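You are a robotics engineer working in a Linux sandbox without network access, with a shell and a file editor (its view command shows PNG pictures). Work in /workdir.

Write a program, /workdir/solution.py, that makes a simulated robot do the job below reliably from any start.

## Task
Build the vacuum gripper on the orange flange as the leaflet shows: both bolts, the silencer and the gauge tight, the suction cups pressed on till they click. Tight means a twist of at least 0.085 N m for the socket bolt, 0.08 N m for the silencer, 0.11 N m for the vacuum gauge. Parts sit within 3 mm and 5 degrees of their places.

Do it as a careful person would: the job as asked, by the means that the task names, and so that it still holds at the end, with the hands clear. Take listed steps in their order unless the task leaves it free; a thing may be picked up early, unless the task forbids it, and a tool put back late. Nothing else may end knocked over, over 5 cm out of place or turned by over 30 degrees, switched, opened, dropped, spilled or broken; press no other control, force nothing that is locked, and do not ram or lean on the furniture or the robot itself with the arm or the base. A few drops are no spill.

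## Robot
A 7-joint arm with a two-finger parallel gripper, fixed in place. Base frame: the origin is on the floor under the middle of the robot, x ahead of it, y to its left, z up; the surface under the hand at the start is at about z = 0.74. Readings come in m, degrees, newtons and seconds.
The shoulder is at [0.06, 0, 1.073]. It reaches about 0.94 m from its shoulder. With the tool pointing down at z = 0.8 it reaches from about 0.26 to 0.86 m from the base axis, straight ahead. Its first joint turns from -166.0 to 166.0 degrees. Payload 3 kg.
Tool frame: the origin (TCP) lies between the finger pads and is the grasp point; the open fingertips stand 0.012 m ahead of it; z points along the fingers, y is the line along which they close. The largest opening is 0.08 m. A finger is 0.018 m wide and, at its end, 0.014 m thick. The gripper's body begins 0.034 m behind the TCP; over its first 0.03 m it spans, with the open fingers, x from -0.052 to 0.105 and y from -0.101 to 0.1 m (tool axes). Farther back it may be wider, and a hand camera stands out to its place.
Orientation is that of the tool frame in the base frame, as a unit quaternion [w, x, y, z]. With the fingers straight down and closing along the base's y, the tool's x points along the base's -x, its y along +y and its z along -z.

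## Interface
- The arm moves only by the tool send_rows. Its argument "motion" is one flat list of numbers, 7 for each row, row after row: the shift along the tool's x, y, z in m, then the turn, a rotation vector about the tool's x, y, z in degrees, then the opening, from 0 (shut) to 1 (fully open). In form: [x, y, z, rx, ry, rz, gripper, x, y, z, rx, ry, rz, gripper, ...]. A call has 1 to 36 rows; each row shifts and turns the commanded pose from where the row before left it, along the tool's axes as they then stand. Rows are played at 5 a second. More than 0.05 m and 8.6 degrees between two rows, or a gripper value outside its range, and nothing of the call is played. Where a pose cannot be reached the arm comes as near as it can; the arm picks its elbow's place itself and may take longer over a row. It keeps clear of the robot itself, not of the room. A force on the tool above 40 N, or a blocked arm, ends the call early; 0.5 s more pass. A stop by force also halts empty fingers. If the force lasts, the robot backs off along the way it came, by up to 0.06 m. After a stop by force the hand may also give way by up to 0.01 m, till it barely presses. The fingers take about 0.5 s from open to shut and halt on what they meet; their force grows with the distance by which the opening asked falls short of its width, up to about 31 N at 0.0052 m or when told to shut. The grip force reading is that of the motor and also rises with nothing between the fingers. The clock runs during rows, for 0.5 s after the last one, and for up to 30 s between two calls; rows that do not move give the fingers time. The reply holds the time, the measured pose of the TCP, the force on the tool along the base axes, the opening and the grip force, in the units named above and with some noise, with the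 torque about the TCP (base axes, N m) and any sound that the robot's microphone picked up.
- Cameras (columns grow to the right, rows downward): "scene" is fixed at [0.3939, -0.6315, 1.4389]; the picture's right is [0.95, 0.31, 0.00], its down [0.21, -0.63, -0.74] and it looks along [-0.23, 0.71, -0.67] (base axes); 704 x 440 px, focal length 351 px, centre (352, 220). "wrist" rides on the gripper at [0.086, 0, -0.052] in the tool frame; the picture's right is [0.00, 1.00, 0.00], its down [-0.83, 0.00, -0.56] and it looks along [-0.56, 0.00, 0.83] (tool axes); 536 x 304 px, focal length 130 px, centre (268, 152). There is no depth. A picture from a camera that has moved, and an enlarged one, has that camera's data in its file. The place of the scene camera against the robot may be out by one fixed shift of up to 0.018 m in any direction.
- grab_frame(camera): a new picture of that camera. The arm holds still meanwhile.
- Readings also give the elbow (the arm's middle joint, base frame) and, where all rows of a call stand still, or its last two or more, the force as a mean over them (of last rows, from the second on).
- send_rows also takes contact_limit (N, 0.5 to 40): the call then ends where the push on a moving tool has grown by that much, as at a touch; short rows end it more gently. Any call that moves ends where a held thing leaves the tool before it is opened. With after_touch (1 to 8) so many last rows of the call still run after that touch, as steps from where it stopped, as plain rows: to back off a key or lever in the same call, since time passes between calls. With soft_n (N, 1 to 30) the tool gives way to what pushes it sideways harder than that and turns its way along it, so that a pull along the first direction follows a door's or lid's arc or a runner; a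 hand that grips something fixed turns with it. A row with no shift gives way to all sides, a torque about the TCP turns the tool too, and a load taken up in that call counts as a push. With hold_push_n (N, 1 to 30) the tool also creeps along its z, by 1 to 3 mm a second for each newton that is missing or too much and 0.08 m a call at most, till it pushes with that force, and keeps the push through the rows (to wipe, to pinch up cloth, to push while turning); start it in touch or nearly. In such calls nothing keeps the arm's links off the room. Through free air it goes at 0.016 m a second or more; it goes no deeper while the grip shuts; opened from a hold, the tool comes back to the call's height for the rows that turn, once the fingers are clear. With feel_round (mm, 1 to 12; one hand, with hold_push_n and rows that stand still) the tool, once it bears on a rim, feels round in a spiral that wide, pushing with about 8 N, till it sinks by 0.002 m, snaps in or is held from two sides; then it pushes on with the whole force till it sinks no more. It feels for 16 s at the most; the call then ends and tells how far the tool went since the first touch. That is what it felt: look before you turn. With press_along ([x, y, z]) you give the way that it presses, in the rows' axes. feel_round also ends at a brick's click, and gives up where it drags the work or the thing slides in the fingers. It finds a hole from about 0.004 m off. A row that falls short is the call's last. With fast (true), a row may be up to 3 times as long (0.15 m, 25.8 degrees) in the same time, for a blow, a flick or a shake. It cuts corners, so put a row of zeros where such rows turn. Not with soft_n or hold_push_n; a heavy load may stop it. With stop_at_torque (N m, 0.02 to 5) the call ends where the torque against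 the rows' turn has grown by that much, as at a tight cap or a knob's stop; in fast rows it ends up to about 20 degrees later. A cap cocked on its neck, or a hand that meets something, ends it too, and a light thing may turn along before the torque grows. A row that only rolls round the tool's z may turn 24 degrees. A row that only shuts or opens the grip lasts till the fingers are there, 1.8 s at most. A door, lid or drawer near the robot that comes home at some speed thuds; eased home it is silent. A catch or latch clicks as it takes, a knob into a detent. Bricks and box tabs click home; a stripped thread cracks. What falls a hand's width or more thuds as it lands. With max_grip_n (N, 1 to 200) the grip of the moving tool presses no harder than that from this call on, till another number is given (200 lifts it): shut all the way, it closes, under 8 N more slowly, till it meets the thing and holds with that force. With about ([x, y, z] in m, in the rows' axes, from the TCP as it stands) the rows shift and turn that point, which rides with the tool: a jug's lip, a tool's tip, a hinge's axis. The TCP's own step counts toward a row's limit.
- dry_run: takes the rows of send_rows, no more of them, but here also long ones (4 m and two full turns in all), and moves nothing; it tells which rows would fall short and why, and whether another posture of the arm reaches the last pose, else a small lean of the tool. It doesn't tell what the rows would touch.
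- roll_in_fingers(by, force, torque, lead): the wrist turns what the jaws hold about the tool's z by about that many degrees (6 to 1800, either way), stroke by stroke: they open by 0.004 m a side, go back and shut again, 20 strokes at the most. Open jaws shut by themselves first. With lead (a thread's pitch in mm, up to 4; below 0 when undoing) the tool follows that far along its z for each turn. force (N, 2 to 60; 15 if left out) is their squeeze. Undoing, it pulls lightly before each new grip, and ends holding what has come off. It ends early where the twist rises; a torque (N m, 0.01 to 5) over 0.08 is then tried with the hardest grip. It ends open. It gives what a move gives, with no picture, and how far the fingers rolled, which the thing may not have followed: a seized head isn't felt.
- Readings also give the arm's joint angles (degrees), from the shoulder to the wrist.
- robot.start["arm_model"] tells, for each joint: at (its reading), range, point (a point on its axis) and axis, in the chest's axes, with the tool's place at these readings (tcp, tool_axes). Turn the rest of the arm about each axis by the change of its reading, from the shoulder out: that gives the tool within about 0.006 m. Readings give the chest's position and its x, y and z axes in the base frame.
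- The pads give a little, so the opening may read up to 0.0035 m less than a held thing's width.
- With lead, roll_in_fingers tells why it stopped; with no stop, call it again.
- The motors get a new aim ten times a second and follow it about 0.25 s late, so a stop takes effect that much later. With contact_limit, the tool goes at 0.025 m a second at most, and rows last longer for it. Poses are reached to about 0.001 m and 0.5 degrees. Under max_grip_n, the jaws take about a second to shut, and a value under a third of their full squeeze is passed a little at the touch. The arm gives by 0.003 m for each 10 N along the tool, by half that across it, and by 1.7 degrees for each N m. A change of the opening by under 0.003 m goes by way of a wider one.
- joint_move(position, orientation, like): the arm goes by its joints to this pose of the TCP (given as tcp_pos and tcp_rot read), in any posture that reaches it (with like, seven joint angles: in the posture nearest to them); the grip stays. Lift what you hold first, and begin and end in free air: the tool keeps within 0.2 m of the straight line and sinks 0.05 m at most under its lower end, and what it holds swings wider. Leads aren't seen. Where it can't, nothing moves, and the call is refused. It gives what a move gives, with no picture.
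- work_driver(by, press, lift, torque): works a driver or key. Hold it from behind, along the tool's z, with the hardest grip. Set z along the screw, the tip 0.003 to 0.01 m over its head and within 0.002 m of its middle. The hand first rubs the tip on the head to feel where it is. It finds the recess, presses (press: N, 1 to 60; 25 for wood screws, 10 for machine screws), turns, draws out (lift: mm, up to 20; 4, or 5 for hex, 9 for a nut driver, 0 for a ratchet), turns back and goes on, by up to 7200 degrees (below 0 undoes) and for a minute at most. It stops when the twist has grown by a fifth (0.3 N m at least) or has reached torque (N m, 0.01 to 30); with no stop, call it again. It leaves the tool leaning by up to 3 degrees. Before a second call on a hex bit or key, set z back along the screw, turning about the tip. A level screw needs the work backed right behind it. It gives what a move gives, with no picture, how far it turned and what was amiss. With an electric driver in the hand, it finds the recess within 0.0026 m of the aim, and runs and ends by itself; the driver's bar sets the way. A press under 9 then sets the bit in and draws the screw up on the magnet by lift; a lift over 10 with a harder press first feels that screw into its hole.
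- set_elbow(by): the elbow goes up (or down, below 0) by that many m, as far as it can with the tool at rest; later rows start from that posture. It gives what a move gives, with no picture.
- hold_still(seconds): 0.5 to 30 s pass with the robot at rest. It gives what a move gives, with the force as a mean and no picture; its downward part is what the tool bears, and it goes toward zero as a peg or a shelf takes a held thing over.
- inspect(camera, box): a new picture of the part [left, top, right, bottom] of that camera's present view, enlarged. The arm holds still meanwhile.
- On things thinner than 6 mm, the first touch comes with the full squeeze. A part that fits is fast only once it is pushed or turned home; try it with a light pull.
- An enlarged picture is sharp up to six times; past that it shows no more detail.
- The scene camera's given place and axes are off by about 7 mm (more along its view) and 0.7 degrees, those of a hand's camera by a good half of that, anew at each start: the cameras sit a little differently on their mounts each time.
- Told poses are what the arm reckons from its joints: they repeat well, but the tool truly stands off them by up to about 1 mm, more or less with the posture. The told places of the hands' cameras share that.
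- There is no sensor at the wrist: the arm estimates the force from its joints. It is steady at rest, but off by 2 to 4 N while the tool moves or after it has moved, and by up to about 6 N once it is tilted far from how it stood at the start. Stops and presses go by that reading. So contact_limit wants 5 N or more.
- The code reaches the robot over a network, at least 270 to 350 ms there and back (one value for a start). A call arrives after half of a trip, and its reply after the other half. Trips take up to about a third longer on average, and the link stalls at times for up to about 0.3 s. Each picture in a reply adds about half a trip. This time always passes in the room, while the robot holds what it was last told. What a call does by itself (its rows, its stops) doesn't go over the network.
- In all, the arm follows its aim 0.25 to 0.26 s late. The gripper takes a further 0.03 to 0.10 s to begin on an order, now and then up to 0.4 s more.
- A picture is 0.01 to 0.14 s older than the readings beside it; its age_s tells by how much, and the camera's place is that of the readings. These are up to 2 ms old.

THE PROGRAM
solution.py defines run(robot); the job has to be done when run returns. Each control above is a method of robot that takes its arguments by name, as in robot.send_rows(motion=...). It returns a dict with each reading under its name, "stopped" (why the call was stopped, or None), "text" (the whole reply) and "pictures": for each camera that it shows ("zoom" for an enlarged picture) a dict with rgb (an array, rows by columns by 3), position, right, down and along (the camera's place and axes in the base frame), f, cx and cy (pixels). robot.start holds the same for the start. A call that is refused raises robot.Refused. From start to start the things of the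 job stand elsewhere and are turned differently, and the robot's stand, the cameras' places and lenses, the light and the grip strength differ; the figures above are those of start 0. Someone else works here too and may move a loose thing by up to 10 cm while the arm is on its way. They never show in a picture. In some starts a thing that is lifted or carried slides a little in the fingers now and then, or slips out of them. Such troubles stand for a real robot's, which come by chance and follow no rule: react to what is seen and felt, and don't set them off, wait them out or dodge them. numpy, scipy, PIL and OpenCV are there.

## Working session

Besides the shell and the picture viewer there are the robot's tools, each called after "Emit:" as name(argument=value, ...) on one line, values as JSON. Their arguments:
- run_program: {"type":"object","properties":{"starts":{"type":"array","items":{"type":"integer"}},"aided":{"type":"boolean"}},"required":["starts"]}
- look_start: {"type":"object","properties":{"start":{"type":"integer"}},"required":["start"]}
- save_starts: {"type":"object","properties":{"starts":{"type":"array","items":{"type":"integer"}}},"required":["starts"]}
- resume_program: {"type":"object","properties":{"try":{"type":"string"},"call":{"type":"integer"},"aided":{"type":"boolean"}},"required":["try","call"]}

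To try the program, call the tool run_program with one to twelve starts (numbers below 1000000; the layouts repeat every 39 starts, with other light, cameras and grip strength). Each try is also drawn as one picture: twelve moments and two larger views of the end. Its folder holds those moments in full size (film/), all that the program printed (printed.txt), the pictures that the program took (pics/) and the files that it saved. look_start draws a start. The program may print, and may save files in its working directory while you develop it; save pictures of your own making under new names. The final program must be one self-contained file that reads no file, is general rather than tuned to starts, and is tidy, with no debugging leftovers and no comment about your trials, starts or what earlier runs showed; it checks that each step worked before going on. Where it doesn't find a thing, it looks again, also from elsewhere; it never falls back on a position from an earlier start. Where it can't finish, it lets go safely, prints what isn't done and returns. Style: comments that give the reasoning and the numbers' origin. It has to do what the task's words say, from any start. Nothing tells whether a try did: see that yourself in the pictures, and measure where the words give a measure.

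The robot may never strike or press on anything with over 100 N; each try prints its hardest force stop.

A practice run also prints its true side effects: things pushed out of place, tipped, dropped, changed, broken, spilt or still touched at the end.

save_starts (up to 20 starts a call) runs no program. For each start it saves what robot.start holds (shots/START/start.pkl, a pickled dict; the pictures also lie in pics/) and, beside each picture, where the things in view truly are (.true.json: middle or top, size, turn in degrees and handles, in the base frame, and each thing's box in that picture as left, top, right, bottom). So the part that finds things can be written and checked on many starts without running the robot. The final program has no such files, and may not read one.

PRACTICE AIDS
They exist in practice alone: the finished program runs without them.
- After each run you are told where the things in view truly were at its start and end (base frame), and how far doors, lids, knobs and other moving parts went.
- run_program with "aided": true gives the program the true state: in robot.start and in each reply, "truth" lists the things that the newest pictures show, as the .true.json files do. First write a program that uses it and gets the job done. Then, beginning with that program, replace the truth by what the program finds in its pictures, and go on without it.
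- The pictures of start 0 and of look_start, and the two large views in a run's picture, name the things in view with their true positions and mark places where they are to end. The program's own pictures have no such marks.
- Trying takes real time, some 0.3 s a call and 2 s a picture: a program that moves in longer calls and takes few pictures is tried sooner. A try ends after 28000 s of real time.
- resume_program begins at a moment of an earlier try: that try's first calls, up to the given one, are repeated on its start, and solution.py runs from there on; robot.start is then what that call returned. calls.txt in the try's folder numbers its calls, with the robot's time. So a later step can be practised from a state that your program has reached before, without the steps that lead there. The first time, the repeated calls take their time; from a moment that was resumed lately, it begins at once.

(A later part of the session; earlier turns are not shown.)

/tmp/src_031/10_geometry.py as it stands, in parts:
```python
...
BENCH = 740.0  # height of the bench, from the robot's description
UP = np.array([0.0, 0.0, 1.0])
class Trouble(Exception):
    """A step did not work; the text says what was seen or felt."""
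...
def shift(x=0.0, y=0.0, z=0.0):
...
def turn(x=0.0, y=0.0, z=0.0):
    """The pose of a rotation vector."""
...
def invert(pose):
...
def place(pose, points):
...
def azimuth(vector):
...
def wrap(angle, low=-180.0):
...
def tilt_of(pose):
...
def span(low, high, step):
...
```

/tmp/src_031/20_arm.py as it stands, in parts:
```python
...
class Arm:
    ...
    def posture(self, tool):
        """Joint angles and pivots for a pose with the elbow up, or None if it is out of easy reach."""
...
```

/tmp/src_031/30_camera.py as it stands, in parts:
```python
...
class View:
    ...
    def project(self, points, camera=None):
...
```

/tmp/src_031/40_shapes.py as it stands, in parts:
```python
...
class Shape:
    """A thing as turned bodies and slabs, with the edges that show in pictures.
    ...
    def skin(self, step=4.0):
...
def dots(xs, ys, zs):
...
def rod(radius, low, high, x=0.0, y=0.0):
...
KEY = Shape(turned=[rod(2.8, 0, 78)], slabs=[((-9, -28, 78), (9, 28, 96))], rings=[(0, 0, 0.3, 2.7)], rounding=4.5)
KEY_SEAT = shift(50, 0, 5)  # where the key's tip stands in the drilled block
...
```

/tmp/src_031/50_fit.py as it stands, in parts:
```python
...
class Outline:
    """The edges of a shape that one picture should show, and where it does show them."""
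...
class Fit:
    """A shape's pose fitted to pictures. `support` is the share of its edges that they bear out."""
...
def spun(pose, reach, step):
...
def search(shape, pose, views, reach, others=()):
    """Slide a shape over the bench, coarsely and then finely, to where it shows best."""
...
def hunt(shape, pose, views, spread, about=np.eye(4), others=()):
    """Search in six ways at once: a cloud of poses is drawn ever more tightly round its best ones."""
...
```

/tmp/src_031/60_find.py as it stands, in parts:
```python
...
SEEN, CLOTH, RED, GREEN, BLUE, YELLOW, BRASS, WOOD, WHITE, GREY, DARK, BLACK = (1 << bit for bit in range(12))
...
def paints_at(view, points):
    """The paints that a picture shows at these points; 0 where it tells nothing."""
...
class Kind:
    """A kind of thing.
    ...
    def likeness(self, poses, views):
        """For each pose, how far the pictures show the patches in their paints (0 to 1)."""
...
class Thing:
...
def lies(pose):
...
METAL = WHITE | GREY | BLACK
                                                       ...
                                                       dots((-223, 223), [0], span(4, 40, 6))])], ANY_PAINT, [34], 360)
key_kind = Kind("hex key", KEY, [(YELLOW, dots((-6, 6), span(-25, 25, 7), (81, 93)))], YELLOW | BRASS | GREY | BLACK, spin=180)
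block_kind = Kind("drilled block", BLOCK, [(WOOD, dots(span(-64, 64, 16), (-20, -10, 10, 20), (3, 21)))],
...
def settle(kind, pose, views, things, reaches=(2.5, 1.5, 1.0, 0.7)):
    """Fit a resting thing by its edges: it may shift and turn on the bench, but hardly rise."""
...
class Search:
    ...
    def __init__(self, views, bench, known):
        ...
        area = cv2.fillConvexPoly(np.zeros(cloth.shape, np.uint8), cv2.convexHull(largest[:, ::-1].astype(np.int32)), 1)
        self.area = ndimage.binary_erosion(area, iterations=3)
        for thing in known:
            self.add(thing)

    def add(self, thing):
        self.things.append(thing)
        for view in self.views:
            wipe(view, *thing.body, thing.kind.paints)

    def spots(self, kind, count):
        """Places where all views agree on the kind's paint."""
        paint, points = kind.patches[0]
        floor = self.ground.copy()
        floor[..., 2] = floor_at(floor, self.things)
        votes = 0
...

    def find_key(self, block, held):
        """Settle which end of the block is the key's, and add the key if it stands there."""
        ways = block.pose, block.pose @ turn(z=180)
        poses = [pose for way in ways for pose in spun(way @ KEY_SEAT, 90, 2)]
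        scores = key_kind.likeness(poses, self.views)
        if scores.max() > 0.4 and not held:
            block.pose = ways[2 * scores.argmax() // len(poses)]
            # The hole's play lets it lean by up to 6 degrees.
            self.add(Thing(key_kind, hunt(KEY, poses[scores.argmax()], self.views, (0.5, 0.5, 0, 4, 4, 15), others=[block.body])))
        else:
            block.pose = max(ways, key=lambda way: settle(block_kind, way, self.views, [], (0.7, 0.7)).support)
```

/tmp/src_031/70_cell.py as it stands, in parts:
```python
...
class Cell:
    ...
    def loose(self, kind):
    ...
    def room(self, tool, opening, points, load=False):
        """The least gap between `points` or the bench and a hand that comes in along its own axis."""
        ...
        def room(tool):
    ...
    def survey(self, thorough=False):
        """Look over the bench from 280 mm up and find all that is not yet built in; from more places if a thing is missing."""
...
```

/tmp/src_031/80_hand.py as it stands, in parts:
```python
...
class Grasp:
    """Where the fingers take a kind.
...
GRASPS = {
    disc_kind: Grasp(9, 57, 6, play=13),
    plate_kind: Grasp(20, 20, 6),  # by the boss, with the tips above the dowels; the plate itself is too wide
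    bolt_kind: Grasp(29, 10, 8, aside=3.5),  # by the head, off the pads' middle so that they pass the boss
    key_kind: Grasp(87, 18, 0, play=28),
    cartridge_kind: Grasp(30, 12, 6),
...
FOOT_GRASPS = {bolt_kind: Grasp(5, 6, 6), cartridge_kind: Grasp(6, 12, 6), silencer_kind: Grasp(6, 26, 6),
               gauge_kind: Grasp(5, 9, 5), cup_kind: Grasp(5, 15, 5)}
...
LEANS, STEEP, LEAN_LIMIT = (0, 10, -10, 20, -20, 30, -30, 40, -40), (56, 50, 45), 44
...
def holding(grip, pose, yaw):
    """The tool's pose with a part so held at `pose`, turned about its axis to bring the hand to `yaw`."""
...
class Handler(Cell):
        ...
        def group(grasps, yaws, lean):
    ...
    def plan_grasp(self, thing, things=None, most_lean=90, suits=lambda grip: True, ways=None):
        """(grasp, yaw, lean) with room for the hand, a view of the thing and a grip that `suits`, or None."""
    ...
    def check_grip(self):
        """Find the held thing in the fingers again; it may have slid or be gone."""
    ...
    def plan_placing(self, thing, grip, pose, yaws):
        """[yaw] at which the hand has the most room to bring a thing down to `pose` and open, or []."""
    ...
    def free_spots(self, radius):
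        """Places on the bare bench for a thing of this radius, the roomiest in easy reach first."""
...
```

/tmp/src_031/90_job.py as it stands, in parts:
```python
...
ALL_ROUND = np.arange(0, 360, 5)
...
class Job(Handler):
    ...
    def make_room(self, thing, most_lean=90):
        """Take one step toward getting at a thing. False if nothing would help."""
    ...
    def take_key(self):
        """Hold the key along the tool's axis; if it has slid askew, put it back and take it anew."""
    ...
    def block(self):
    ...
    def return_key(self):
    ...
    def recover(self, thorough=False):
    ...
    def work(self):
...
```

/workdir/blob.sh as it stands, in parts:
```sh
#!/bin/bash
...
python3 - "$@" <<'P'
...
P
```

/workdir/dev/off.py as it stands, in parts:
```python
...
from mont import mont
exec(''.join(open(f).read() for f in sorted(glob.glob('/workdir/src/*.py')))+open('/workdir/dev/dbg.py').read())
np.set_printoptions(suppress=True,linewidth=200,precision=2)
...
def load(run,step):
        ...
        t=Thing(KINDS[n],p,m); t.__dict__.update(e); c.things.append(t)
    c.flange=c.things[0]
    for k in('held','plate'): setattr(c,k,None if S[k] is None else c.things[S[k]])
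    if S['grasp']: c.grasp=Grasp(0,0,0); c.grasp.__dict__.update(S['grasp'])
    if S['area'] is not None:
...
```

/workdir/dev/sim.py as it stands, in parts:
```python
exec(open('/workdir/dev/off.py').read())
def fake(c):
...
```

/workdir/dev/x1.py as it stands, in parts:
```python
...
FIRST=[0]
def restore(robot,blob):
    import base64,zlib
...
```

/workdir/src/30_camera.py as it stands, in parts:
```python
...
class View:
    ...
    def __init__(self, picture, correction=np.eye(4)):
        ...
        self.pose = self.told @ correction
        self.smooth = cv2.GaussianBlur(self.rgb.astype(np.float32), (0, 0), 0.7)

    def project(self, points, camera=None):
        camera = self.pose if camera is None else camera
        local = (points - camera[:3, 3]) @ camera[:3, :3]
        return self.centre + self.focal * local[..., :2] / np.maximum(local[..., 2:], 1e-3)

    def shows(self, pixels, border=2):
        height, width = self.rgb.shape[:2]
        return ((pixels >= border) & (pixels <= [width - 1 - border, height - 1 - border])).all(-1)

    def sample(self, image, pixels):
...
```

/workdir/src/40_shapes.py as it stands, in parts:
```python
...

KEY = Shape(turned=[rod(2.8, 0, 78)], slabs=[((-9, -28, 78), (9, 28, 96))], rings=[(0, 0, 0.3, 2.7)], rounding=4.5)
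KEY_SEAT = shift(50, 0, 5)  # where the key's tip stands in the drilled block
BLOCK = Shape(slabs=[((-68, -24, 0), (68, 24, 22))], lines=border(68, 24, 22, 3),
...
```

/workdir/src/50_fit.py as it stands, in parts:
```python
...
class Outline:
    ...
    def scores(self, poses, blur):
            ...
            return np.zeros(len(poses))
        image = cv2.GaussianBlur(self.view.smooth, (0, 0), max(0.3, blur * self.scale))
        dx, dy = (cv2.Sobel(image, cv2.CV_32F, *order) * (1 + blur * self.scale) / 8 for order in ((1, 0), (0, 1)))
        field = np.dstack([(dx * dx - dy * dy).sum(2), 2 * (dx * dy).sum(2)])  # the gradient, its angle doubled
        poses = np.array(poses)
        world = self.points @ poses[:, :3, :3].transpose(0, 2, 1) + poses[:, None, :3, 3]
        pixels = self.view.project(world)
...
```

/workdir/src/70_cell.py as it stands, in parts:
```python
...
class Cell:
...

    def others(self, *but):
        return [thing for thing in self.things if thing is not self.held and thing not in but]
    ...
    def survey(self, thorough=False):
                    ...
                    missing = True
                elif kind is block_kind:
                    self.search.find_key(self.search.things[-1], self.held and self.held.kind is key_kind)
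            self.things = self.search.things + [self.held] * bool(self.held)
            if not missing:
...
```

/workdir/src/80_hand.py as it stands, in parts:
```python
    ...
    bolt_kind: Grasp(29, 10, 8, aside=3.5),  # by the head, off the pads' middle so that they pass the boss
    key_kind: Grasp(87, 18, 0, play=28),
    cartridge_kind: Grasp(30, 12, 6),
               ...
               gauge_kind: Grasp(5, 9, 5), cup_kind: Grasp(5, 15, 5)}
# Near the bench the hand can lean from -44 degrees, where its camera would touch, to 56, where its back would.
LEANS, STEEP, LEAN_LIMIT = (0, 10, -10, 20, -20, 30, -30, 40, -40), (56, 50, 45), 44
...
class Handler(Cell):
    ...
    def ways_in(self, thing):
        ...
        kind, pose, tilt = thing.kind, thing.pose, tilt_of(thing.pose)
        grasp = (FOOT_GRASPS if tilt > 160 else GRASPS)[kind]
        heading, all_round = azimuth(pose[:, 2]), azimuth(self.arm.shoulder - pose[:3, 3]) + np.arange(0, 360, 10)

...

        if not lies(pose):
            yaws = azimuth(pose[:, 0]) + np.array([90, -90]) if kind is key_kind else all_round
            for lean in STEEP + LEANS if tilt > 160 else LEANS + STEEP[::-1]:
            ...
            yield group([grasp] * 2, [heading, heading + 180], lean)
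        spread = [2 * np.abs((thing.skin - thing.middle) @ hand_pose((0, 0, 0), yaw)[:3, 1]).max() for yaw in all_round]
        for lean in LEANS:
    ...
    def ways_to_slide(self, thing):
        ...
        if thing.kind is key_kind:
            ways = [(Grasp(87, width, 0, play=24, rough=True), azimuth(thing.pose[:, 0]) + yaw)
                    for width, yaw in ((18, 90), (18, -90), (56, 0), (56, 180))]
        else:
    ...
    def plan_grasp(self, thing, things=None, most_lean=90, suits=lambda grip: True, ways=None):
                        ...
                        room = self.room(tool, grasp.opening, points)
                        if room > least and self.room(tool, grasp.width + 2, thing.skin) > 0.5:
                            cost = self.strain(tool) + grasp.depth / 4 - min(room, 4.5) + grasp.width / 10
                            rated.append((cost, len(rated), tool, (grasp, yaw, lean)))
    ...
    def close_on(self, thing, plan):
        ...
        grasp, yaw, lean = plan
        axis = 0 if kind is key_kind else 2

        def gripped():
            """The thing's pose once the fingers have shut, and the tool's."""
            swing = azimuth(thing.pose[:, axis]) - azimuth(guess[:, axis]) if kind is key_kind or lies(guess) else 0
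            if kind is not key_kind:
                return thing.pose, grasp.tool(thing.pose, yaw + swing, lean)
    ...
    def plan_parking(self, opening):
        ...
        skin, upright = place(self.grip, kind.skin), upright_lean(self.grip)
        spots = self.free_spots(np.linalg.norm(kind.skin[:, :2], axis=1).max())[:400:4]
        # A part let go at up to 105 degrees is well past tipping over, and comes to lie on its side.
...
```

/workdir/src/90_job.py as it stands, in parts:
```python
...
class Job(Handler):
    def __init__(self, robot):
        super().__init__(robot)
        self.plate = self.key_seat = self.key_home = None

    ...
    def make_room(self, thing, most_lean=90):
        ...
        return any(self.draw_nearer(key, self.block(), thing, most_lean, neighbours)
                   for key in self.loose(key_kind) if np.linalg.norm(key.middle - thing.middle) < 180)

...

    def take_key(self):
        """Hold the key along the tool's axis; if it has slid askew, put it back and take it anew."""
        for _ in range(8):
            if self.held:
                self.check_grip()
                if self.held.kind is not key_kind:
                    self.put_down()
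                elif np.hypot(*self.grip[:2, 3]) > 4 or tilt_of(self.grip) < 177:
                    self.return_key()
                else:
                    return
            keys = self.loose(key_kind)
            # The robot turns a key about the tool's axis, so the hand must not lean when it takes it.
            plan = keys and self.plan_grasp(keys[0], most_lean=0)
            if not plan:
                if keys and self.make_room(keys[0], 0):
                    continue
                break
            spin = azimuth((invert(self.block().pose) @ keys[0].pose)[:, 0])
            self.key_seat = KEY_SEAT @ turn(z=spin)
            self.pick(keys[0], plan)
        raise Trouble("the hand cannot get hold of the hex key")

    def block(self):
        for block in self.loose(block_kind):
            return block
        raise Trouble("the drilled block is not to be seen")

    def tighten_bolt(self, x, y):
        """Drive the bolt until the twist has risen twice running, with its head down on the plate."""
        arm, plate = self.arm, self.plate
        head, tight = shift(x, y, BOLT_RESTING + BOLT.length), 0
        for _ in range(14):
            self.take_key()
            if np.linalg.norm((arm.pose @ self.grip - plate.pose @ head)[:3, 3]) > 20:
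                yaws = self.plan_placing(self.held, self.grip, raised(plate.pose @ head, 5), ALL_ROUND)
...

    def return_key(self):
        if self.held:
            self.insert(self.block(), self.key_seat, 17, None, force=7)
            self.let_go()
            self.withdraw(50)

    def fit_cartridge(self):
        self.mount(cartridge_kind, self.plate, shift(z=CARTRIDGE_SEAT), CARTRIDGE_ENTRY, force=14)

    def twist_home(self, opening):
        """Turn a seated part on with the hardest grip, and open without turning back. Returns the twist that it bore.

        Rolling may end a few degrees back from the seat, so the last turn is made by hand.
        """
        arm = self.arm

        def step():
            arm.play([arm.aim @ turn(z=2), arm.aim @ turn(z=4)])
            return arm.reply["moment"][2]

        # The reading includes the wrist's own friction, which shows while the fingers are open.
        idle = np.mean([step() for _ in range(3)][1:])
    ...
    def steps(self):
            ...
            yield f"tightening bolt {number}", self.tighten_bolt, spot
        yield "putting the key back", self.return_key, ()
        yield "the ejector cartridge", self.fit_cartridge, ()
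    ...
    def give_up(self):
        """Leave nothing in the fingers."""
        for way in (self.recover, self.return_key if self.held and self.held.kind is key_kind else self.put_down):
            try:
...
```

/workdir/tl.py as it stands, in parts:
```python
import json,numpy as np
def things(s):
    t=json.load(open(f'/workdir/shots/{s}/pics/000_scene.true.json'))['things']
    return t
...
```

View /tmp/a.png

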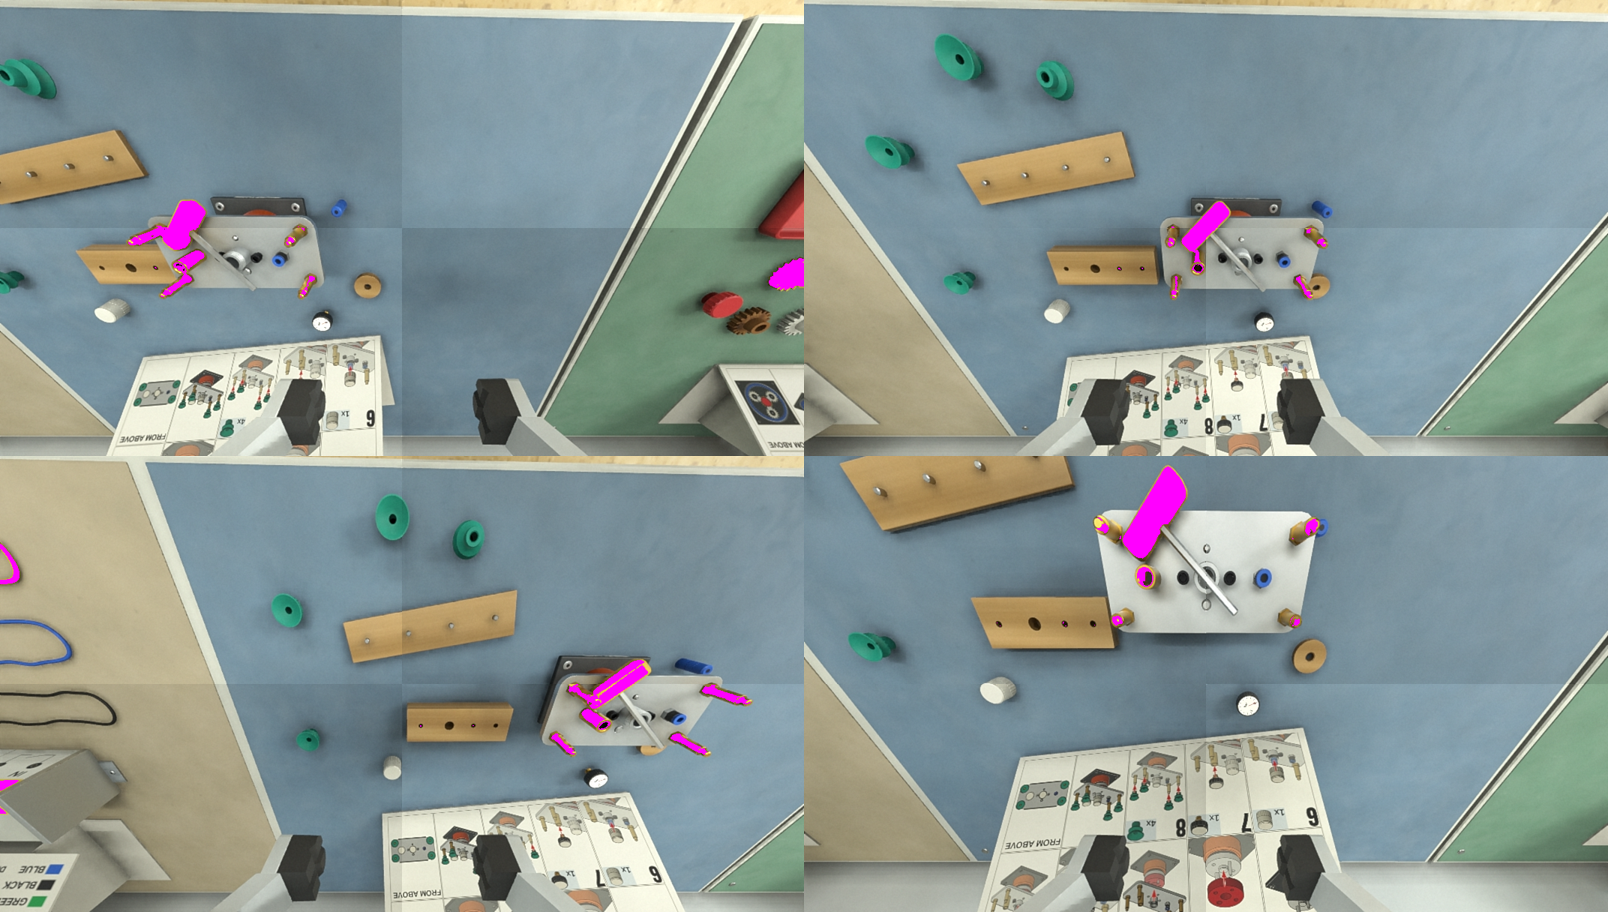

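```bash
cd /workdir; cat > /tmp/e.py <<'E'
exec(open('/workdir/dev/ed.py').read())
sub(S,'''KEY = Shape(turned=[rod(2.8, 0, 78)], slabs=[((-9, -28, 78), (9, 28, 96))], rings=[(0, 0, 0.3, 2.7)], rounding=4.5)
''','''KEY = Shape(turned=[rod(2.8, 0, 78)], slabs=[((-28, -9, 78), (28, 9, 96))], rings=[(0, 0, 0.3, 2.7)], rounding=4.5)
HANDLE, HANDLE_LEVEL = Shape(slabs=[((-28, -9, -9), (28, 9, 9))], rounding=4.5), 87
''')
sub(D,'''key_kind = Kind("hex key", KEY, [(YELLOW, dots((-6, 6), span(-25, 25, 7), (81, 93)))], YELLOW | BRASS | GREY | BLACK, spin=180)''',
'''key_kind = Kind("hex key", KEY, [(YELLOW, dots(span(-25, 25, 7), (-6, 6), (81, 93)))], YELLOW | BRASS | METAL, (0, 86), 180)''')
sub(D,'''        self.area = ndimage.binary_erosion(area, iterations=3)
        for thing in known:
            self.add(thing)
''','''        self.area = ndimage.binary_erosion(area, iterations=3)
        self.yellow = self.thickest_yellow()
        for thing in known:
            self.add(thing)

    def thickest_yellow(self):
        """Points that fill the thickest thing that is yellow from all sides, which is the key's handle."""
        space = self.ground[::2, ::2, None] + UP * span(3, 183, 6)[:, None]
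        seen = np.array([paints_at(view, space) for view in self.views])
        yellow = ((seen & YELLOW > 0).sum(0) > 0.7 * (seen > 0).sum(0) + 0.4) & self.area[::2, ::2, None]
        thickness = ndimage.gaussian_filter(yellow.astype(float), 1.3)
        core = space[np.unravel_index(thickness.argmax(), yellow.shape)]
        return space[yellow & (thickness > 0.55 * thickness.max()) & (np.linalg.norm(space - core, axis=-1) < 45)]
''')
between(D,'    def find_key(self','\n\n\n' if 0 else None,'''    def find_key(self, block, held):
        """Settle which end of the block is the key's, and add the key unless it is held. False if it is missing."""
        ways = block.pose, block.pose @ turn(z=180)
        poses = [pose for way in ways for pose in spun(way @ KEY_SEAT, 90, 2)]
        scores = key_kind.likeness(poses, self.views)
        if scores.max() > 0.4 and not held:
            block.pose = ways[2 * scores.argmax() // len(poses)]
            # The hole's play lets it lean by up to 6 degrees.
            self.add(Thing(key_kind, hunt(KEY, poses[scores.argmax()], self.views, (0.5, 0.5, 0, 4, 4, 15), others=[block.body])))
            return True
        block.pose = max(ways, key=lambda way: settle(block_kind, way, self.views, [], (0.7, 0.7)).support)
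        return held or self.find_fallen_key()

    def find_fallen_key(self):
        """A fallen key may lie on anything, so its handle is fitted first and its shaft sought all round that."""
        if len(self.yellow) < 20:
            return False
        middle, views = self.yellow.mean(0), self.views
        near = [thing.body for thing in self.things if np.linalg.norm(thing.middle - middle) < 200]
        along = np.linalg.svd(self.yellow - middle)[2][0]
        handle = shift(*middle) @ turn(z=azimuth(along)) @ turn(y=-np.degrees(np.arcsin(along[2])))
        handle = hunt(HANDLE, handle, views, (4, 3, 3, 30, 10, 10), others=near)
        poses = [handle @ turn(x=angle) @ shift(z=-HANDLE_LEVEL) for angle in range(0, 360, 4)]
        poses = [pose for pose in poses if pose[2, 3] > BENCH - 10]
        scores = [sum(Outline(KEY, pose, view, near).scores([pose], 1.0)[0] for view in views) for pose in poses]
        poses = [hunt(KEY, poses[i], views, (1, 1, 1, 4, 3, 3), shift(z=HANDLE_LEVEL), near) for i in np.argsort(scores)[-4:]]
        fit = max((Fit(KEY, pose, views, (1, 1, 1, 1, 1, 1), near) for pose in poses), key=lambda fit: fit.support)
        if fit.support > 0.5:
            self.add(Thing(key_kind, fit.pose))
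        return fit.support > 0.5


''')
sub(L,'''                elif kind is block_kind:
                    self.search.find_key(self.search.things[-1], self.held and self.held.kind is key_kind)
''','''                elif kind is block_kind:
                    missing |= not self.search.find_key(self.search.things[-1], self.holds(key_kind))
''')
sub(L,'''    def others(self, *but):''','''    def holds(self, kind):
        return self.held is not None and self.held.kind is kind

    def others(self, *but):''')
E
python3 /tmp/e.py; tail -c 300 src/60_find.py | cat -A | tail -5; cat > /tmp/t.py <<'E'
exec(open('/workdir/dev/off.py').read())
exec(open('/workdir/dev/sv.py').read().split('\n',1)[1].join(['import json\nfrom PIL import Image\n','']))
import os; os.chdir('/tmp')
c,views=replay('031_start20',6,1,4)
t0=time.time(); c.survey(); print(time.time()-t0)
for t in c.things: print(t.kind.name,t.middle.round(),tilt_of(t.pose).round())
k=c.loose(key_kind)[0]; print(k.pose,len(c.search.yellow),c.search.yellow.mean(0),place(k.pose,(0,0,87)))
f=Fit(KEY,k.pose,views,(1,1,1,1,1,1)); print(f.support)
ims=[]
for im,v in zip(overlay(f),views):
    p=v.project(k.middle)*2; ims.append(Image.fromarray(im).crop((p[0]-250,p[1]-200,p[0]+250,p[1]+200)))
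mont(ims,4)
E
python3 /tmp/t.py
```

```text
        if fit.support > 0.5:$
            self.add(Thing(key_kind, fit.pose))$
        return fit.support > 0.5$
$
$
40.6576247215271
flange [438. 530. 802.] 0.0
leaflet [684. 691. 872.] 34.0
gripper plate [438. 531. 827.] 0.0
adapter disc [438. 530. 797.] 0.0
socket bolt [452. 517. 805.] 0.0
socket bolt [425. 544. 805.] 0.0
drilled block [587. 439. 751.] 0.0
hex key [440. 488. 784.] 14.0
peg board [539. 326. 749.] 0.0
gauge stand [403. 671. 745.] 0.0
suction cup [748. 312. 753.] 0.0
suction cup [461. 295. 753.] 180.0
suction cup [633. 208. 753.] 0.0
suction cup [505. 235. 753.] 0.0
vacuum gauge [492. 660. 754.] 0.0
silencer [704. 430. 754.] 0.0
ejector cartridge [341. 574. 758.] 0.0
[[  1.    -0.03   0.02 438.68]
 [  0.03   0.97  -0.24 499.76]
 [ -0.01   0.24   0.97 737.87]
 [  0.     0.     0.     1.  ]] 59 [438.99 478.59 824.05] [440.39 478.86 822.31]
0.6379585326953748
```

View /tmp/a.png

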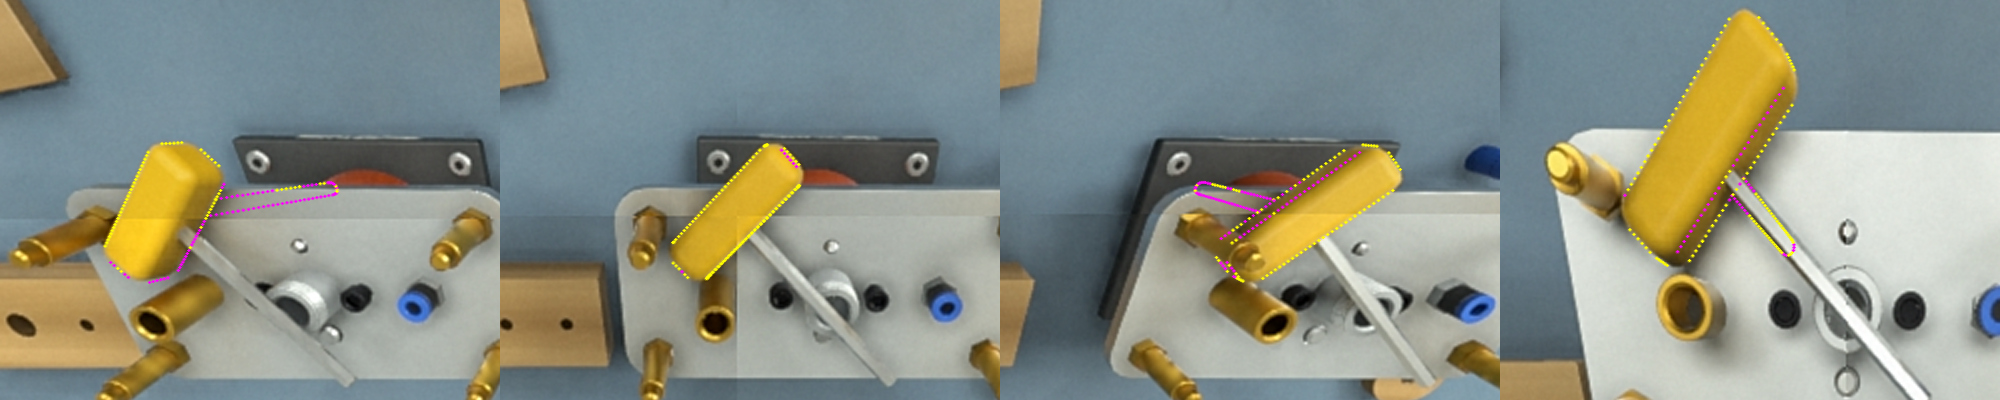

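```bash
cd /workdir; cat > /tmp/e.py <<'E'
exec(open('/workdir/dev/ed.py').read())
between(D,"        poses = [handle @ turn(x=angle)","        if fit.support > 0.5:",'''
        def evidence(pose):
            # A hidden shaft must not pass for a seen one, so edge points are counted up; bare ground scores 0.15.
            outlines = [Outline(SHAFT, pose, view, near + [(HANDLE, handle)]) for view in views]
            return sum((outline.scores([pose], 0.8)[0] - 0.15) * len(outline.points) for outline in outlines)

        poses = [handle @ turn(x=angle) @ turn(y=skew) @ shift(z=-HANDLE_LEVEL)
                 for angle in range(0, 360, 3) for skew in (-2, 0, 2)]
        pose = max((pose for pose in poses if pose[2, 3] > BENCH - 6), key=evidence)
        pose = hunt(KEY, pose, views, (1, 1, 1, 2, 2, 3), shift(z=HANDLE_LEVEL), near)
        fit = Fit(KEY, pose, views, (1, 1, 1, 1, 1, 1), near)
''')
sub(S,'''HANDLE, HANDLE_LEVEL = Shape(slabs=[((-28, -9, -9), (28, 9, 9))], rounding=4.5), 87
''','''SHAFT, HANDLE = Shape(turned=[rod(2.8, 0, 78)]), Shape(slabs=[((-28, -9, -9), (28, 9, 9))], rounding=4.5)
HANDLE_LEVEL = 87
''')
E
python3 /tmp/e.py; python3 /tmp/t.py | grep -v "cup\|bolt"
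```

```text
Traceback (most recent call last):
  File "/tmp/t.py", line 5, in <module>
    t0=time.time(); c.survey(); print(time.time()-t0)
                    ~~~~~~~~^^
  File "<string>", line 1187, in survey
  File "<string>", line 971, in find_key
  File "<string>", line 990, in find_fallen_key
  File "<string>", line 985, in evidence
  File "<string>", line 525, in __init__
  File "<string>", line 379, in edges
ValueError: need at least one array to concatenate
```

View /tmp/a.png

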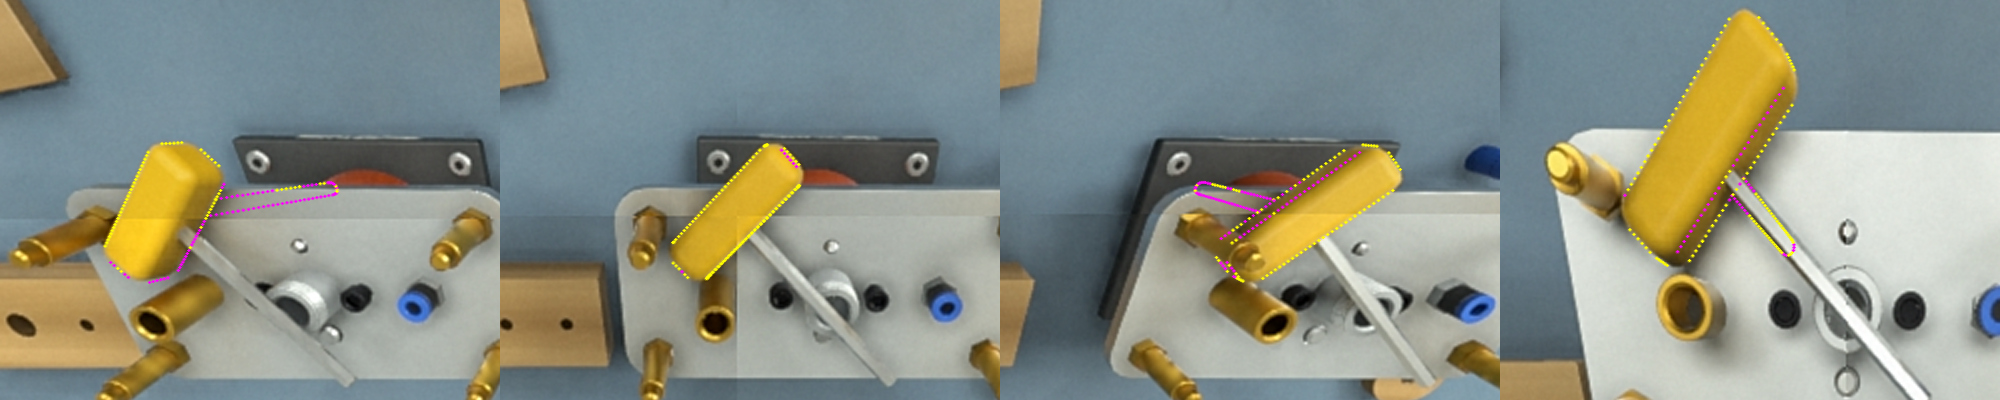

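```bash
cd /workdir; cat > /tmp/e.py <<'E'
exec(open('/workdir/dev/ed.py').read())
sub(S,'''SHAFT, HANDLE = Shape(turned=[rod(2.8, 0, 78)]), Shape(slabs=[((-28, -9, -9), (28, 9, 9))], rounding=4.5)
HANDLE_LEVEL = 87
''','''SHAFT = Shape(turned=[rod(2.8, 0, 78)], rings=KEY.rings)
HANDLE, HANDLE_LEVEL = Shape(slabs=[((-28, -9, -9), (28, 9, 9))], rounding=4.5), 87
''')
sub(F,'''        image = cv2.GaussianBlur(self.view.smooth, (0, 0), max(0.3, blur * self.scale))
        dx, dy = (cv2.Sobel(image, cv2.CV_32F, *order) * (1 + blur * self.scale) / 8 for order in ((1, 0), (0, 1)))
        field = np.dstack([(dx * dx - dy * dy).sum(2), 2 * (dx * dy).sum(2)])  # the gradient, its angle doubled
        poses = np.array(poses)
''','''        field, poses = self.view.gradient(round(blur * self.scale, 1)), np.array(poses)
''')
sub(C,'''        self.smooth = cv2.GaussianBlur(self.rgb.astype(np.float32), (0, 0), 0.7)
''','''        self.smooth = cv2.GaussianBlur(self.rgb.astype(np.float32), (0, 0), 0.7)
        self.last_gradient = None, None

    def gradient(self, blur):
        """The gradient after so many pixels of blur; its angle is doubled, so that light and dark may be either way round."""
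        if self.last_gradient[0] != blur:
            image = cv2.GaussianBlur(self.smooth, (0, 0), max(0.3, blur))
            dx, dy = (cv2.Sobel(image, cv2.CV_32F, *order) * (1 + blur) / 8 for order in ((1, 0), (0, 1)))
            self.last_gradient = blur, np.dstack([(dx * dx - dy * dy).sum(2), 2 * (dx * dy).sum(2)])
        return self.last_gradient[1]
''')
E
python3 /tmp/e.py; python3 /tmp/t.py | grep -v "cup\|bolt"
```

```text
19.07210350036621
flange [438. 530. 802.] 0.0
leaflet [684. 691. 872.] 34.0
gripper plate [438. 531. 827.] 0.0
adapter disc [438. 530. 797.] 0.0
drilled block [587. 439. 751.] 0.0
hex key [439. 517. 832.] 105.0
peg board [539. 326. 749.] 0.0
gauge stand [403. 671. 745.] 0.0
vacuum gauge [492. 660. 754.] 0.0
silencer [704. 430. 754.] 0.0
ejector cartridge [341. 574. 758.] 0.0
[[  1.     0.01   0.03 438.07]
 [  0.03  -0.25  -0.97 562.93]
 [ -0.     0.97  -0.25 844.43]
 [  0.     0.     0.     1.  ]] 59 [438.99 478.59 824.05] [440.36 478.83 822.28]
0.7482806052269602
```

View /tmp/a.png

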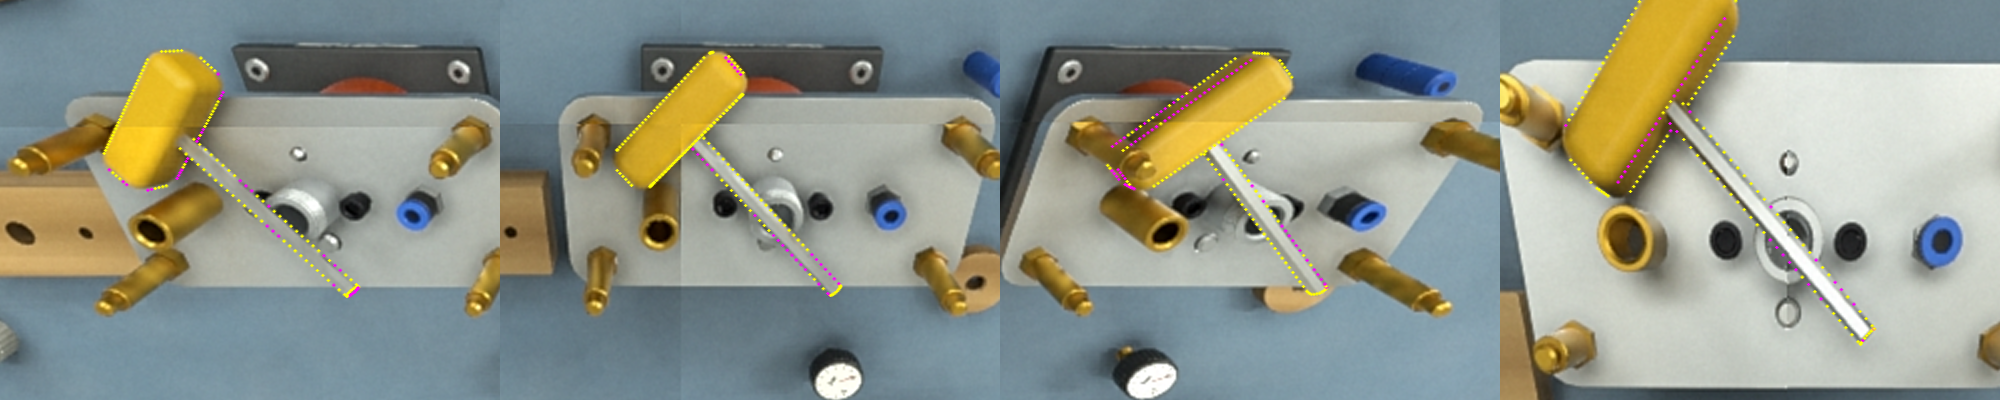

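```bash
cd /workdir; cat > /tmp/e.py <<'E'
exec(open('/workdir/dev/ed.py').read())
sub(H,"key_kind: Grasp(87, 18, 0, play=28),","key_kind: Grasp(HANDLE_LEVEL, 18, 0, play=28),")
sub(H,'''# Near the bench the hand can lean''','''# A fallen key is taken by the ends of its handle, which lets it be stood up, or else by its shaft.
KEY_BY_ENDS = Grasp(HANDLE_LEVEL, 56, 0, play=14)
KEY_BY_SHAFT = [Grasp(level, 5, 6, rough=True) for level in (64, 54, 42, 30)]
# Near the bench the hand can lean''')
between(H,"        grasp = (FOOT_GRASPS if tilt > 160","        heading, all_round",'''        fallen_key = kind is key_kind and tilt > 20
        grasp = KEY_BY_ENDS if fallen_key else (FOOT_GRASPS if tilt > 160 else GRASPS)[kind]
''')
between(H,"        if not lies(pose):\n            yaws =","        spread = [2 *",'''        if not lies(pose) and not fallen_key:
            yaws = azimuth(pose[:, 0]) + np.array([0, 180]) if kind is key_kind else all_round
            for lean in STEEP + LEANS if tilt > 160 else LEANS + STEEP[::-1]:
                yield group(itertools.repeat(grasp), yaws, lean)
            return
        for lean in (*STEEP, 40, 30, -30, 20, -20):
            if tilt - abs(lean) < LEAN_LIMIT and not (fallen_key and abs(pose[2, 0]) > 0.2):
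                yield group([grasp], [heading + 180 * (lean > 0)], lean)
        grasps = KEY_BY_SHAFT if fallen_key else [grasp]
        for lean in LEANS:
            yield group(grasps * 2, np.repeat([heading, heading + 180], len(grasps)), lean)
''')
sub(H,'''            ways = [(Grasp(87, width, 0, play=24, rough=True), azimuth(thing.pose[:, 0]) + yaw)
                    for width, yaw in ((18, 90), (18, -90), (56, 0), (56, 180))]''','''            ways = [(Grasp(HANDLE_LEVEL, width, 0, play=24, rough=True), azimuth(thing.pose[:, 0]) + yaw)
                    for width, yaw in ((18, 0), (18, 180), (56, 90), (56, -90))]''')
sub(H,'''                        if room > least and self.room(tool, grasp.width + 2, thing.skin) > 0.5:
''','''                        # Nothing but the gripped place may meet the shutting fingers; the key gives way to them.
                        if room > least and (thing.kind is key_kind or self.room(tool, grasp.width + 2, thing.skin) > 0.5):
''')
sub(H,'''        axis = 0 if kind is key_kind else 2
''','''        standing_key = kind is key_kind and tilt_of(guess) < 20
        axis = 0 if standing_key else 2
''')
sub(H,'''if kind is key_kind or lies(guess) else 0
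            if kind is not key_kind:''','''if standing_key or lies(guess) else 0
            if not standing_key:''')
sub(H,"spots = self.free_spots(np.linalg.norm(kind.skin[:, :2], axis=1).max())[:400:4]","spots = self.free_spots(max(np.linalg.norm(kind.skin[:, :2], axis=1).max(), kind.middle[2]))[:400:4]")
between(J,"    def take_key(self):","    def block(self):",'''    def take_key(self):
        """Hold the key along the tool's axis. If it has slid or was lying, it is stood in its hole and taken anew."""
        for _ in range(10):
            if self.held:
                self.check_grip()
                if not self.holds(key_kind) or self.grasp.rough:
                    self.put_down()
                elif np.hypot(*self.grip[:2, 3]) > 4 or self.grip[2, 3] > HANDLE_LEVEL + 5 or tilt_of(self.grip) < 177:
                    self.return_key()
                else:
                    return
            if not self.loose(key_kind):
                raise Trouble("the hex key is not to be seen")
            key = self.loose(key_kind)[0]
            # The robot turns a key about the tool's axis, so the hand must not lean when it takes a standing one.
            lean = 90 if tilt_of(key.pose) > 20 else 0
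            plan = self.plan_grasp(key, most_lean=lean)
            if plan:
                self.key_turned(key)
                self.pick(key, plan)
            elif not self.make_room(key, lean):
                break
        raise Trouble("the hand cannot get hold of the hex key")

    def key_turned(self, key):
        """By how much the key stands turned against the way it was found; 90 if it is not in its hole."""
        pose = invert(self.block().pose @ KEY_SEAT) @ key.pose
        if np.linalg.norm(pose[:3, 3]) > 10 or tilt_of(pose) > 20:
            return 90
        spin = azimuth(pose[:, 0])
        # Its handle looks the same either way round.
        self.key_spin = spin if self.key_spin is None else spin + wrap(2 * (self.key_spin - spin)) / 2
        return abs(self.key_spin - spin)

''')
between(J,"    def return_key(self):","    def fit_cartridge",'''    def return_key(self):
        """Stand the held key in its hole: turned as it was found, if the hand can get there so."""
        block, seat, yaws = self.block(), KEY_SEAT @ turn(z=self.key_spin or 0), [None]
        if tilt_of(self.grip) < 165 or not self.arm.posture(holding(self.grip, block.pose @ seat, None)):
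            yaws = self.plan_placing(self.held, self.grip, block.pose @ seat, ALL_ROUND)
        if not yaws:
            raise Trouble("there is no room to stand the hex key in its hole")
        self.insert(block, seat, 17, yaws[0], force=7)
        self.let_go()
        self.withdraw(50)

    def put_key_back(self):
        for _ in range(3):
            if self.holds(key_kind) and not self.grasp.rough:
                self.return_key()
            if not self.held and any(self.key_turned(key) < 20 for key in self.loose(key_kind)):
                return
            self.take_key()
        raise Trouble("the hex key does not stand as it was found")

''')
sub(J,'yield "putting the key back", self.return_key, ()','yield "putting the key back", self.put_key_back, ()')
sub(J,"self.plate = self.key_seat = self.key_home = None","self.plate = self.key_spin = self.key_home = None")
sub(J,"self.return_key if self.held and self.held.kind is key_kind else self.put_down","self.return_key if self.holds(key_kind) else self.put_down")
sub(J,"for key in self.loose(key_kind) if np.linalg.norm(key.middle - thing.middle) < 180)","for key in self.loose(key_kind) if np.linalg.norm(key.middle - thing.middle) < 180 and self.key_turned(key) < 90)")
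# old dev states hold the key with its handle along y
sub('/workdir/dev/dbg.py',"    c.flange=c.things[0]\n","    c.flange=c.things[0]\n    old_key(c,S)\n")
sub('/workdir/dev/off.py',"    c.flange=c.things[0]\n","    c.flange=c.things[0]\n    old_key(c,S)\n")
sub('/workdir/dev/dbg.py',"def restore(",'''def old_key(c,S):
    if 'key_seat' in S['d']:
        for t in c.loose(key_kind): t.pose=t.pose@turn(z=90)
def restore(''')
E
python3 /tmp/e.py; cat > /tmp/t2.py <<'E'
__name__='x'
exec(open('/workdir/dev/sim.py').read())
exec(open('/workdir/dev/sv.py').read().split('\n',1)[1].join(['import json\nfrom PIL import Image\n','']))
import os; os.chdir('/tmp')
c,views=replay('031_start20',6,1,4)
c.key_turned(c.loose(key_kind)[0]); print(c.key_spin)
c.survey()
tr=fake(c)
try: c.take_key(); c.put_key_back()
except Trouble as e: print(e)
print(tr)
c=load('031_start18',6); print(whole(c,6))
for r in (21,22,23,24,26,28,29,30,31):
    c=load(f'031_start{r}',6); c.key_turned(c.loose(key_kind)[0]); print(r,c.key_spin)
E
python3 /tmp/t2.py
```

```text
-0.307324658818173
['key^105R', '>105', 'key^86/45', 'key']
key key cart sile gaug cup cup cup cup 6s
21 -0.3738075257215063
22 -0.12919868175201718
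23 -0.09313799860553595
24 0.19595468767991875
26 -0.4498964371252162
28 0.26000218736718694
29 0.07332804425934668
30 0.362921383433574
31 -0.3778795273474544Traceback (most recent call last):
  File "/tmp/e.py", line 98, in <module>
    sub('/workdir/dev/dbg.py',"    c.flange=c.things[0]\n","    c.flange=c.things[0]\n    old_key(c,S)\n")
    ~~~^^^^^^^^^^^^^^^^^^^^^^^^^^^^^^^^^^^^^^^^^^^^^^^^^^^^^^^^^^^^^^^^^^^^^^^^^^^^^^^^^^^^^^^^^^^^^^^^^^^
  File "<string>", line 2, in sub
AssertionError: ('/workdir/dev/dbg.py', '    c.flange=c.things[0]\n')
```

```bash
cd /workdir; cat > /tmp/e.py <<'E'
exec(open('/workdir/dev/ed.py').read())
sub('/workdir/dev/x1.py',"    c.flange=c.things[0]\n","    c.flange=c.things[0]\n    old_key(c,S)\n")
sub('/workdir/dev/off.py',"    c.flange=c.things[0]\n","    c.flange=c.things[0]\n    old_key(c,S)\n")
open('/workdir/dev/dbg.py','a').write('''
def old_key(c,S):
    if 'key_seat' in S['d']:
        for t in c.loose(key_kind): t.pose=t.pose@turn(z=90)
''')
E
python3 /tmp/e.py; python3 /tmp/t2.py; ./blob.sh 031_start20 6; grep -n "" runs/031_start20/calls.txt | sed -n 180,186p
```

```text
89.69264880060975
['key^105R', '>105', 'key^86/45', 'key']
key key cart sile gaug cup cup cup cup 5s
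21 89.62503197816638
22 89.87229290956444
23 89.90826826030481
24 90.19654283957885
26 89.55104562485184
28 90.26920120518685
29 90.07279056157624
30 90.36343618486949
31 89.62379168808043
/workdir/runs/031_start20 call 149
180:180 313.9 s send_rows
181:181 315.1 s send_rows
182:182 334.4 s work_driver
183:183 335.6 s send_rows
184:184 337.4 s hold_still
185:185 339.2 s send_rows
186:186 340.8 s send_rows
```

```bash
cd /workdir; cat > /tmp/e.py <<'E'
exec(open('/workdir/dev/ed.py').read())
sub(S,"KEY_SEAT = shift(50, 0, 5)  # where the key's tip stands in the drilled block","KEY_SEAT = shift(50, 0, 5) @ turn(z=90)  # the key stands in the drilled block with its handle across it")
sub(J,"                self.key_turned(key)\n","")
between(J,"    def key_turned(self, key):","    def block(self):",'''    def in_its_hole(self, key, turned=90):
        """Whether the key stands in the block, with its handle no more than so far from square to it."""
        pose = invert(self.block().pose @ KEY_SEAT) @ key.pose
        return np.linalg.norm(pose[:3, 3]) < 10 and tilt_of(pose) < 20 and abs(pose[0, 0]) >= np.cos(np.radians(turned))

''')
sub(J,'''        block, seat, yaws = self.block(), KEY_SEAT @ turn(z=self.key_spin or 0), [None]
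''','''        block, yaws = self.block(), [None]
        seat = KEY_SEAT @ turn(z=180 * ((block.pose @ KEY_SEAT)[:, 0] @ self.held.pose[:, 0] < 0))
''')
sub(J,"any(self.key_turned(key) < 20 for","any(self.in_its_hole(key, 20) for")
sub(J,"and self.key_turned(key) < 90)","and self.in_its_hole(key))")
sub(J,"self.plate = self.key_spin = self.key_home = None","self.plate = self.key_home = None")
E
python3 /tmp/e.py; cat > dev/e_key.py <<'E'
def experiment(c):
    c.arm.aim=c.arm.pose.copy(); c.things.remove(c.loose(key_kind)[0]); c.recover(); STOP[0]=9; c.work()
E
./dv.sh dev/blob.py dev/e_key.py
```

```text
(no output)
```

Emit:
resume_program(try="031_start20", call=183)

```text
start 20: the program ran to its end; ended at 1324 s after 494 calls; force stops 0; side effects: none; picture: runs/032_start20/film.png
truly, at the start (base frame, m): adapter disc middle [0.388, 0.414, 0.747], turned 177.0 degrees; gripper plate middle [0.267, 0.703, 0.764], turned 81.0 degrees; ejector cartridge middle [0.341, 0.575, 0.758], turned -138.0 degrees; socket bolt middle [0.443, 0.318, 0.756], turned 64.0 degrees; silencer middle [0.704, 0.43, 0.753], turned 128.0 degrees; vacuum gauge middle [0.492, 0.661, 0.753], turned -154.0 degrees; suction cup middle [0.505, 0.234, 0.753], turned 13.0 degrees; suction cup middle [0.749, 0.313, 0.753], turned 101.0 degrees; suction cup middle [0.461, 0.295, 0.753], turned 78.0 degrees; suction cup middle [0.633, 0.208, 0.753], turned 114.0 degrees; hex key middle [0.624, 0.404, 0.793], turned -44.0 degrees; peg board middle [0.54, 0.327, 0.747], turned -35.0 degrees; drilled block middle [0.588, 0.439, 0.751], turned -44.0 degrees
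truly, at the end (base frame, m): gripper plate middle [0.438, 0.531, 0.827], turned -45.0 degrees; ejector cartridge middle [0.341, 0.575, 0.758], turned -138.0 degrees; silencer middle [0.704, 0.43, 0.753], turned 128.0 degrees; vacuum gauge middle [0.492, 0.661, 0.753], turned -154.0 degrees; suction cup middle [0.505, 0.234, 0.753], turned 13.0 degrees; suction cup middle [0.749, 0.313, 0.753], turned 101.0 degrees; suction cup middle [0.461, 0.295, 0.753], turned 78.0 degrees; suction cup middle [0.633, 0.208, 0.753], turned 114.0 degrees; hex key middle [0.625, 0.403, 0.793], turned 135.0 degrees; drilled block middle [0.587, 0.439, 0.751], turned -45.0 degrees; peg board middle [0.54, 0.327, 0.747], turned -35.0 degrees; leaflet middle [0.686, 0.697, 0.873], turned -38.0 degrees; gauge stand middle [0.403, 0.672, 0.745], turned -45.0 degrees
tightening bolt 1: the hand cannot get hold of the hex key
Not done: the ejector cartridge, the silencer, the vacuum gauge, suction cup 1, suction cup 2, suction cup 3, suction cup 4, putting the block back
```

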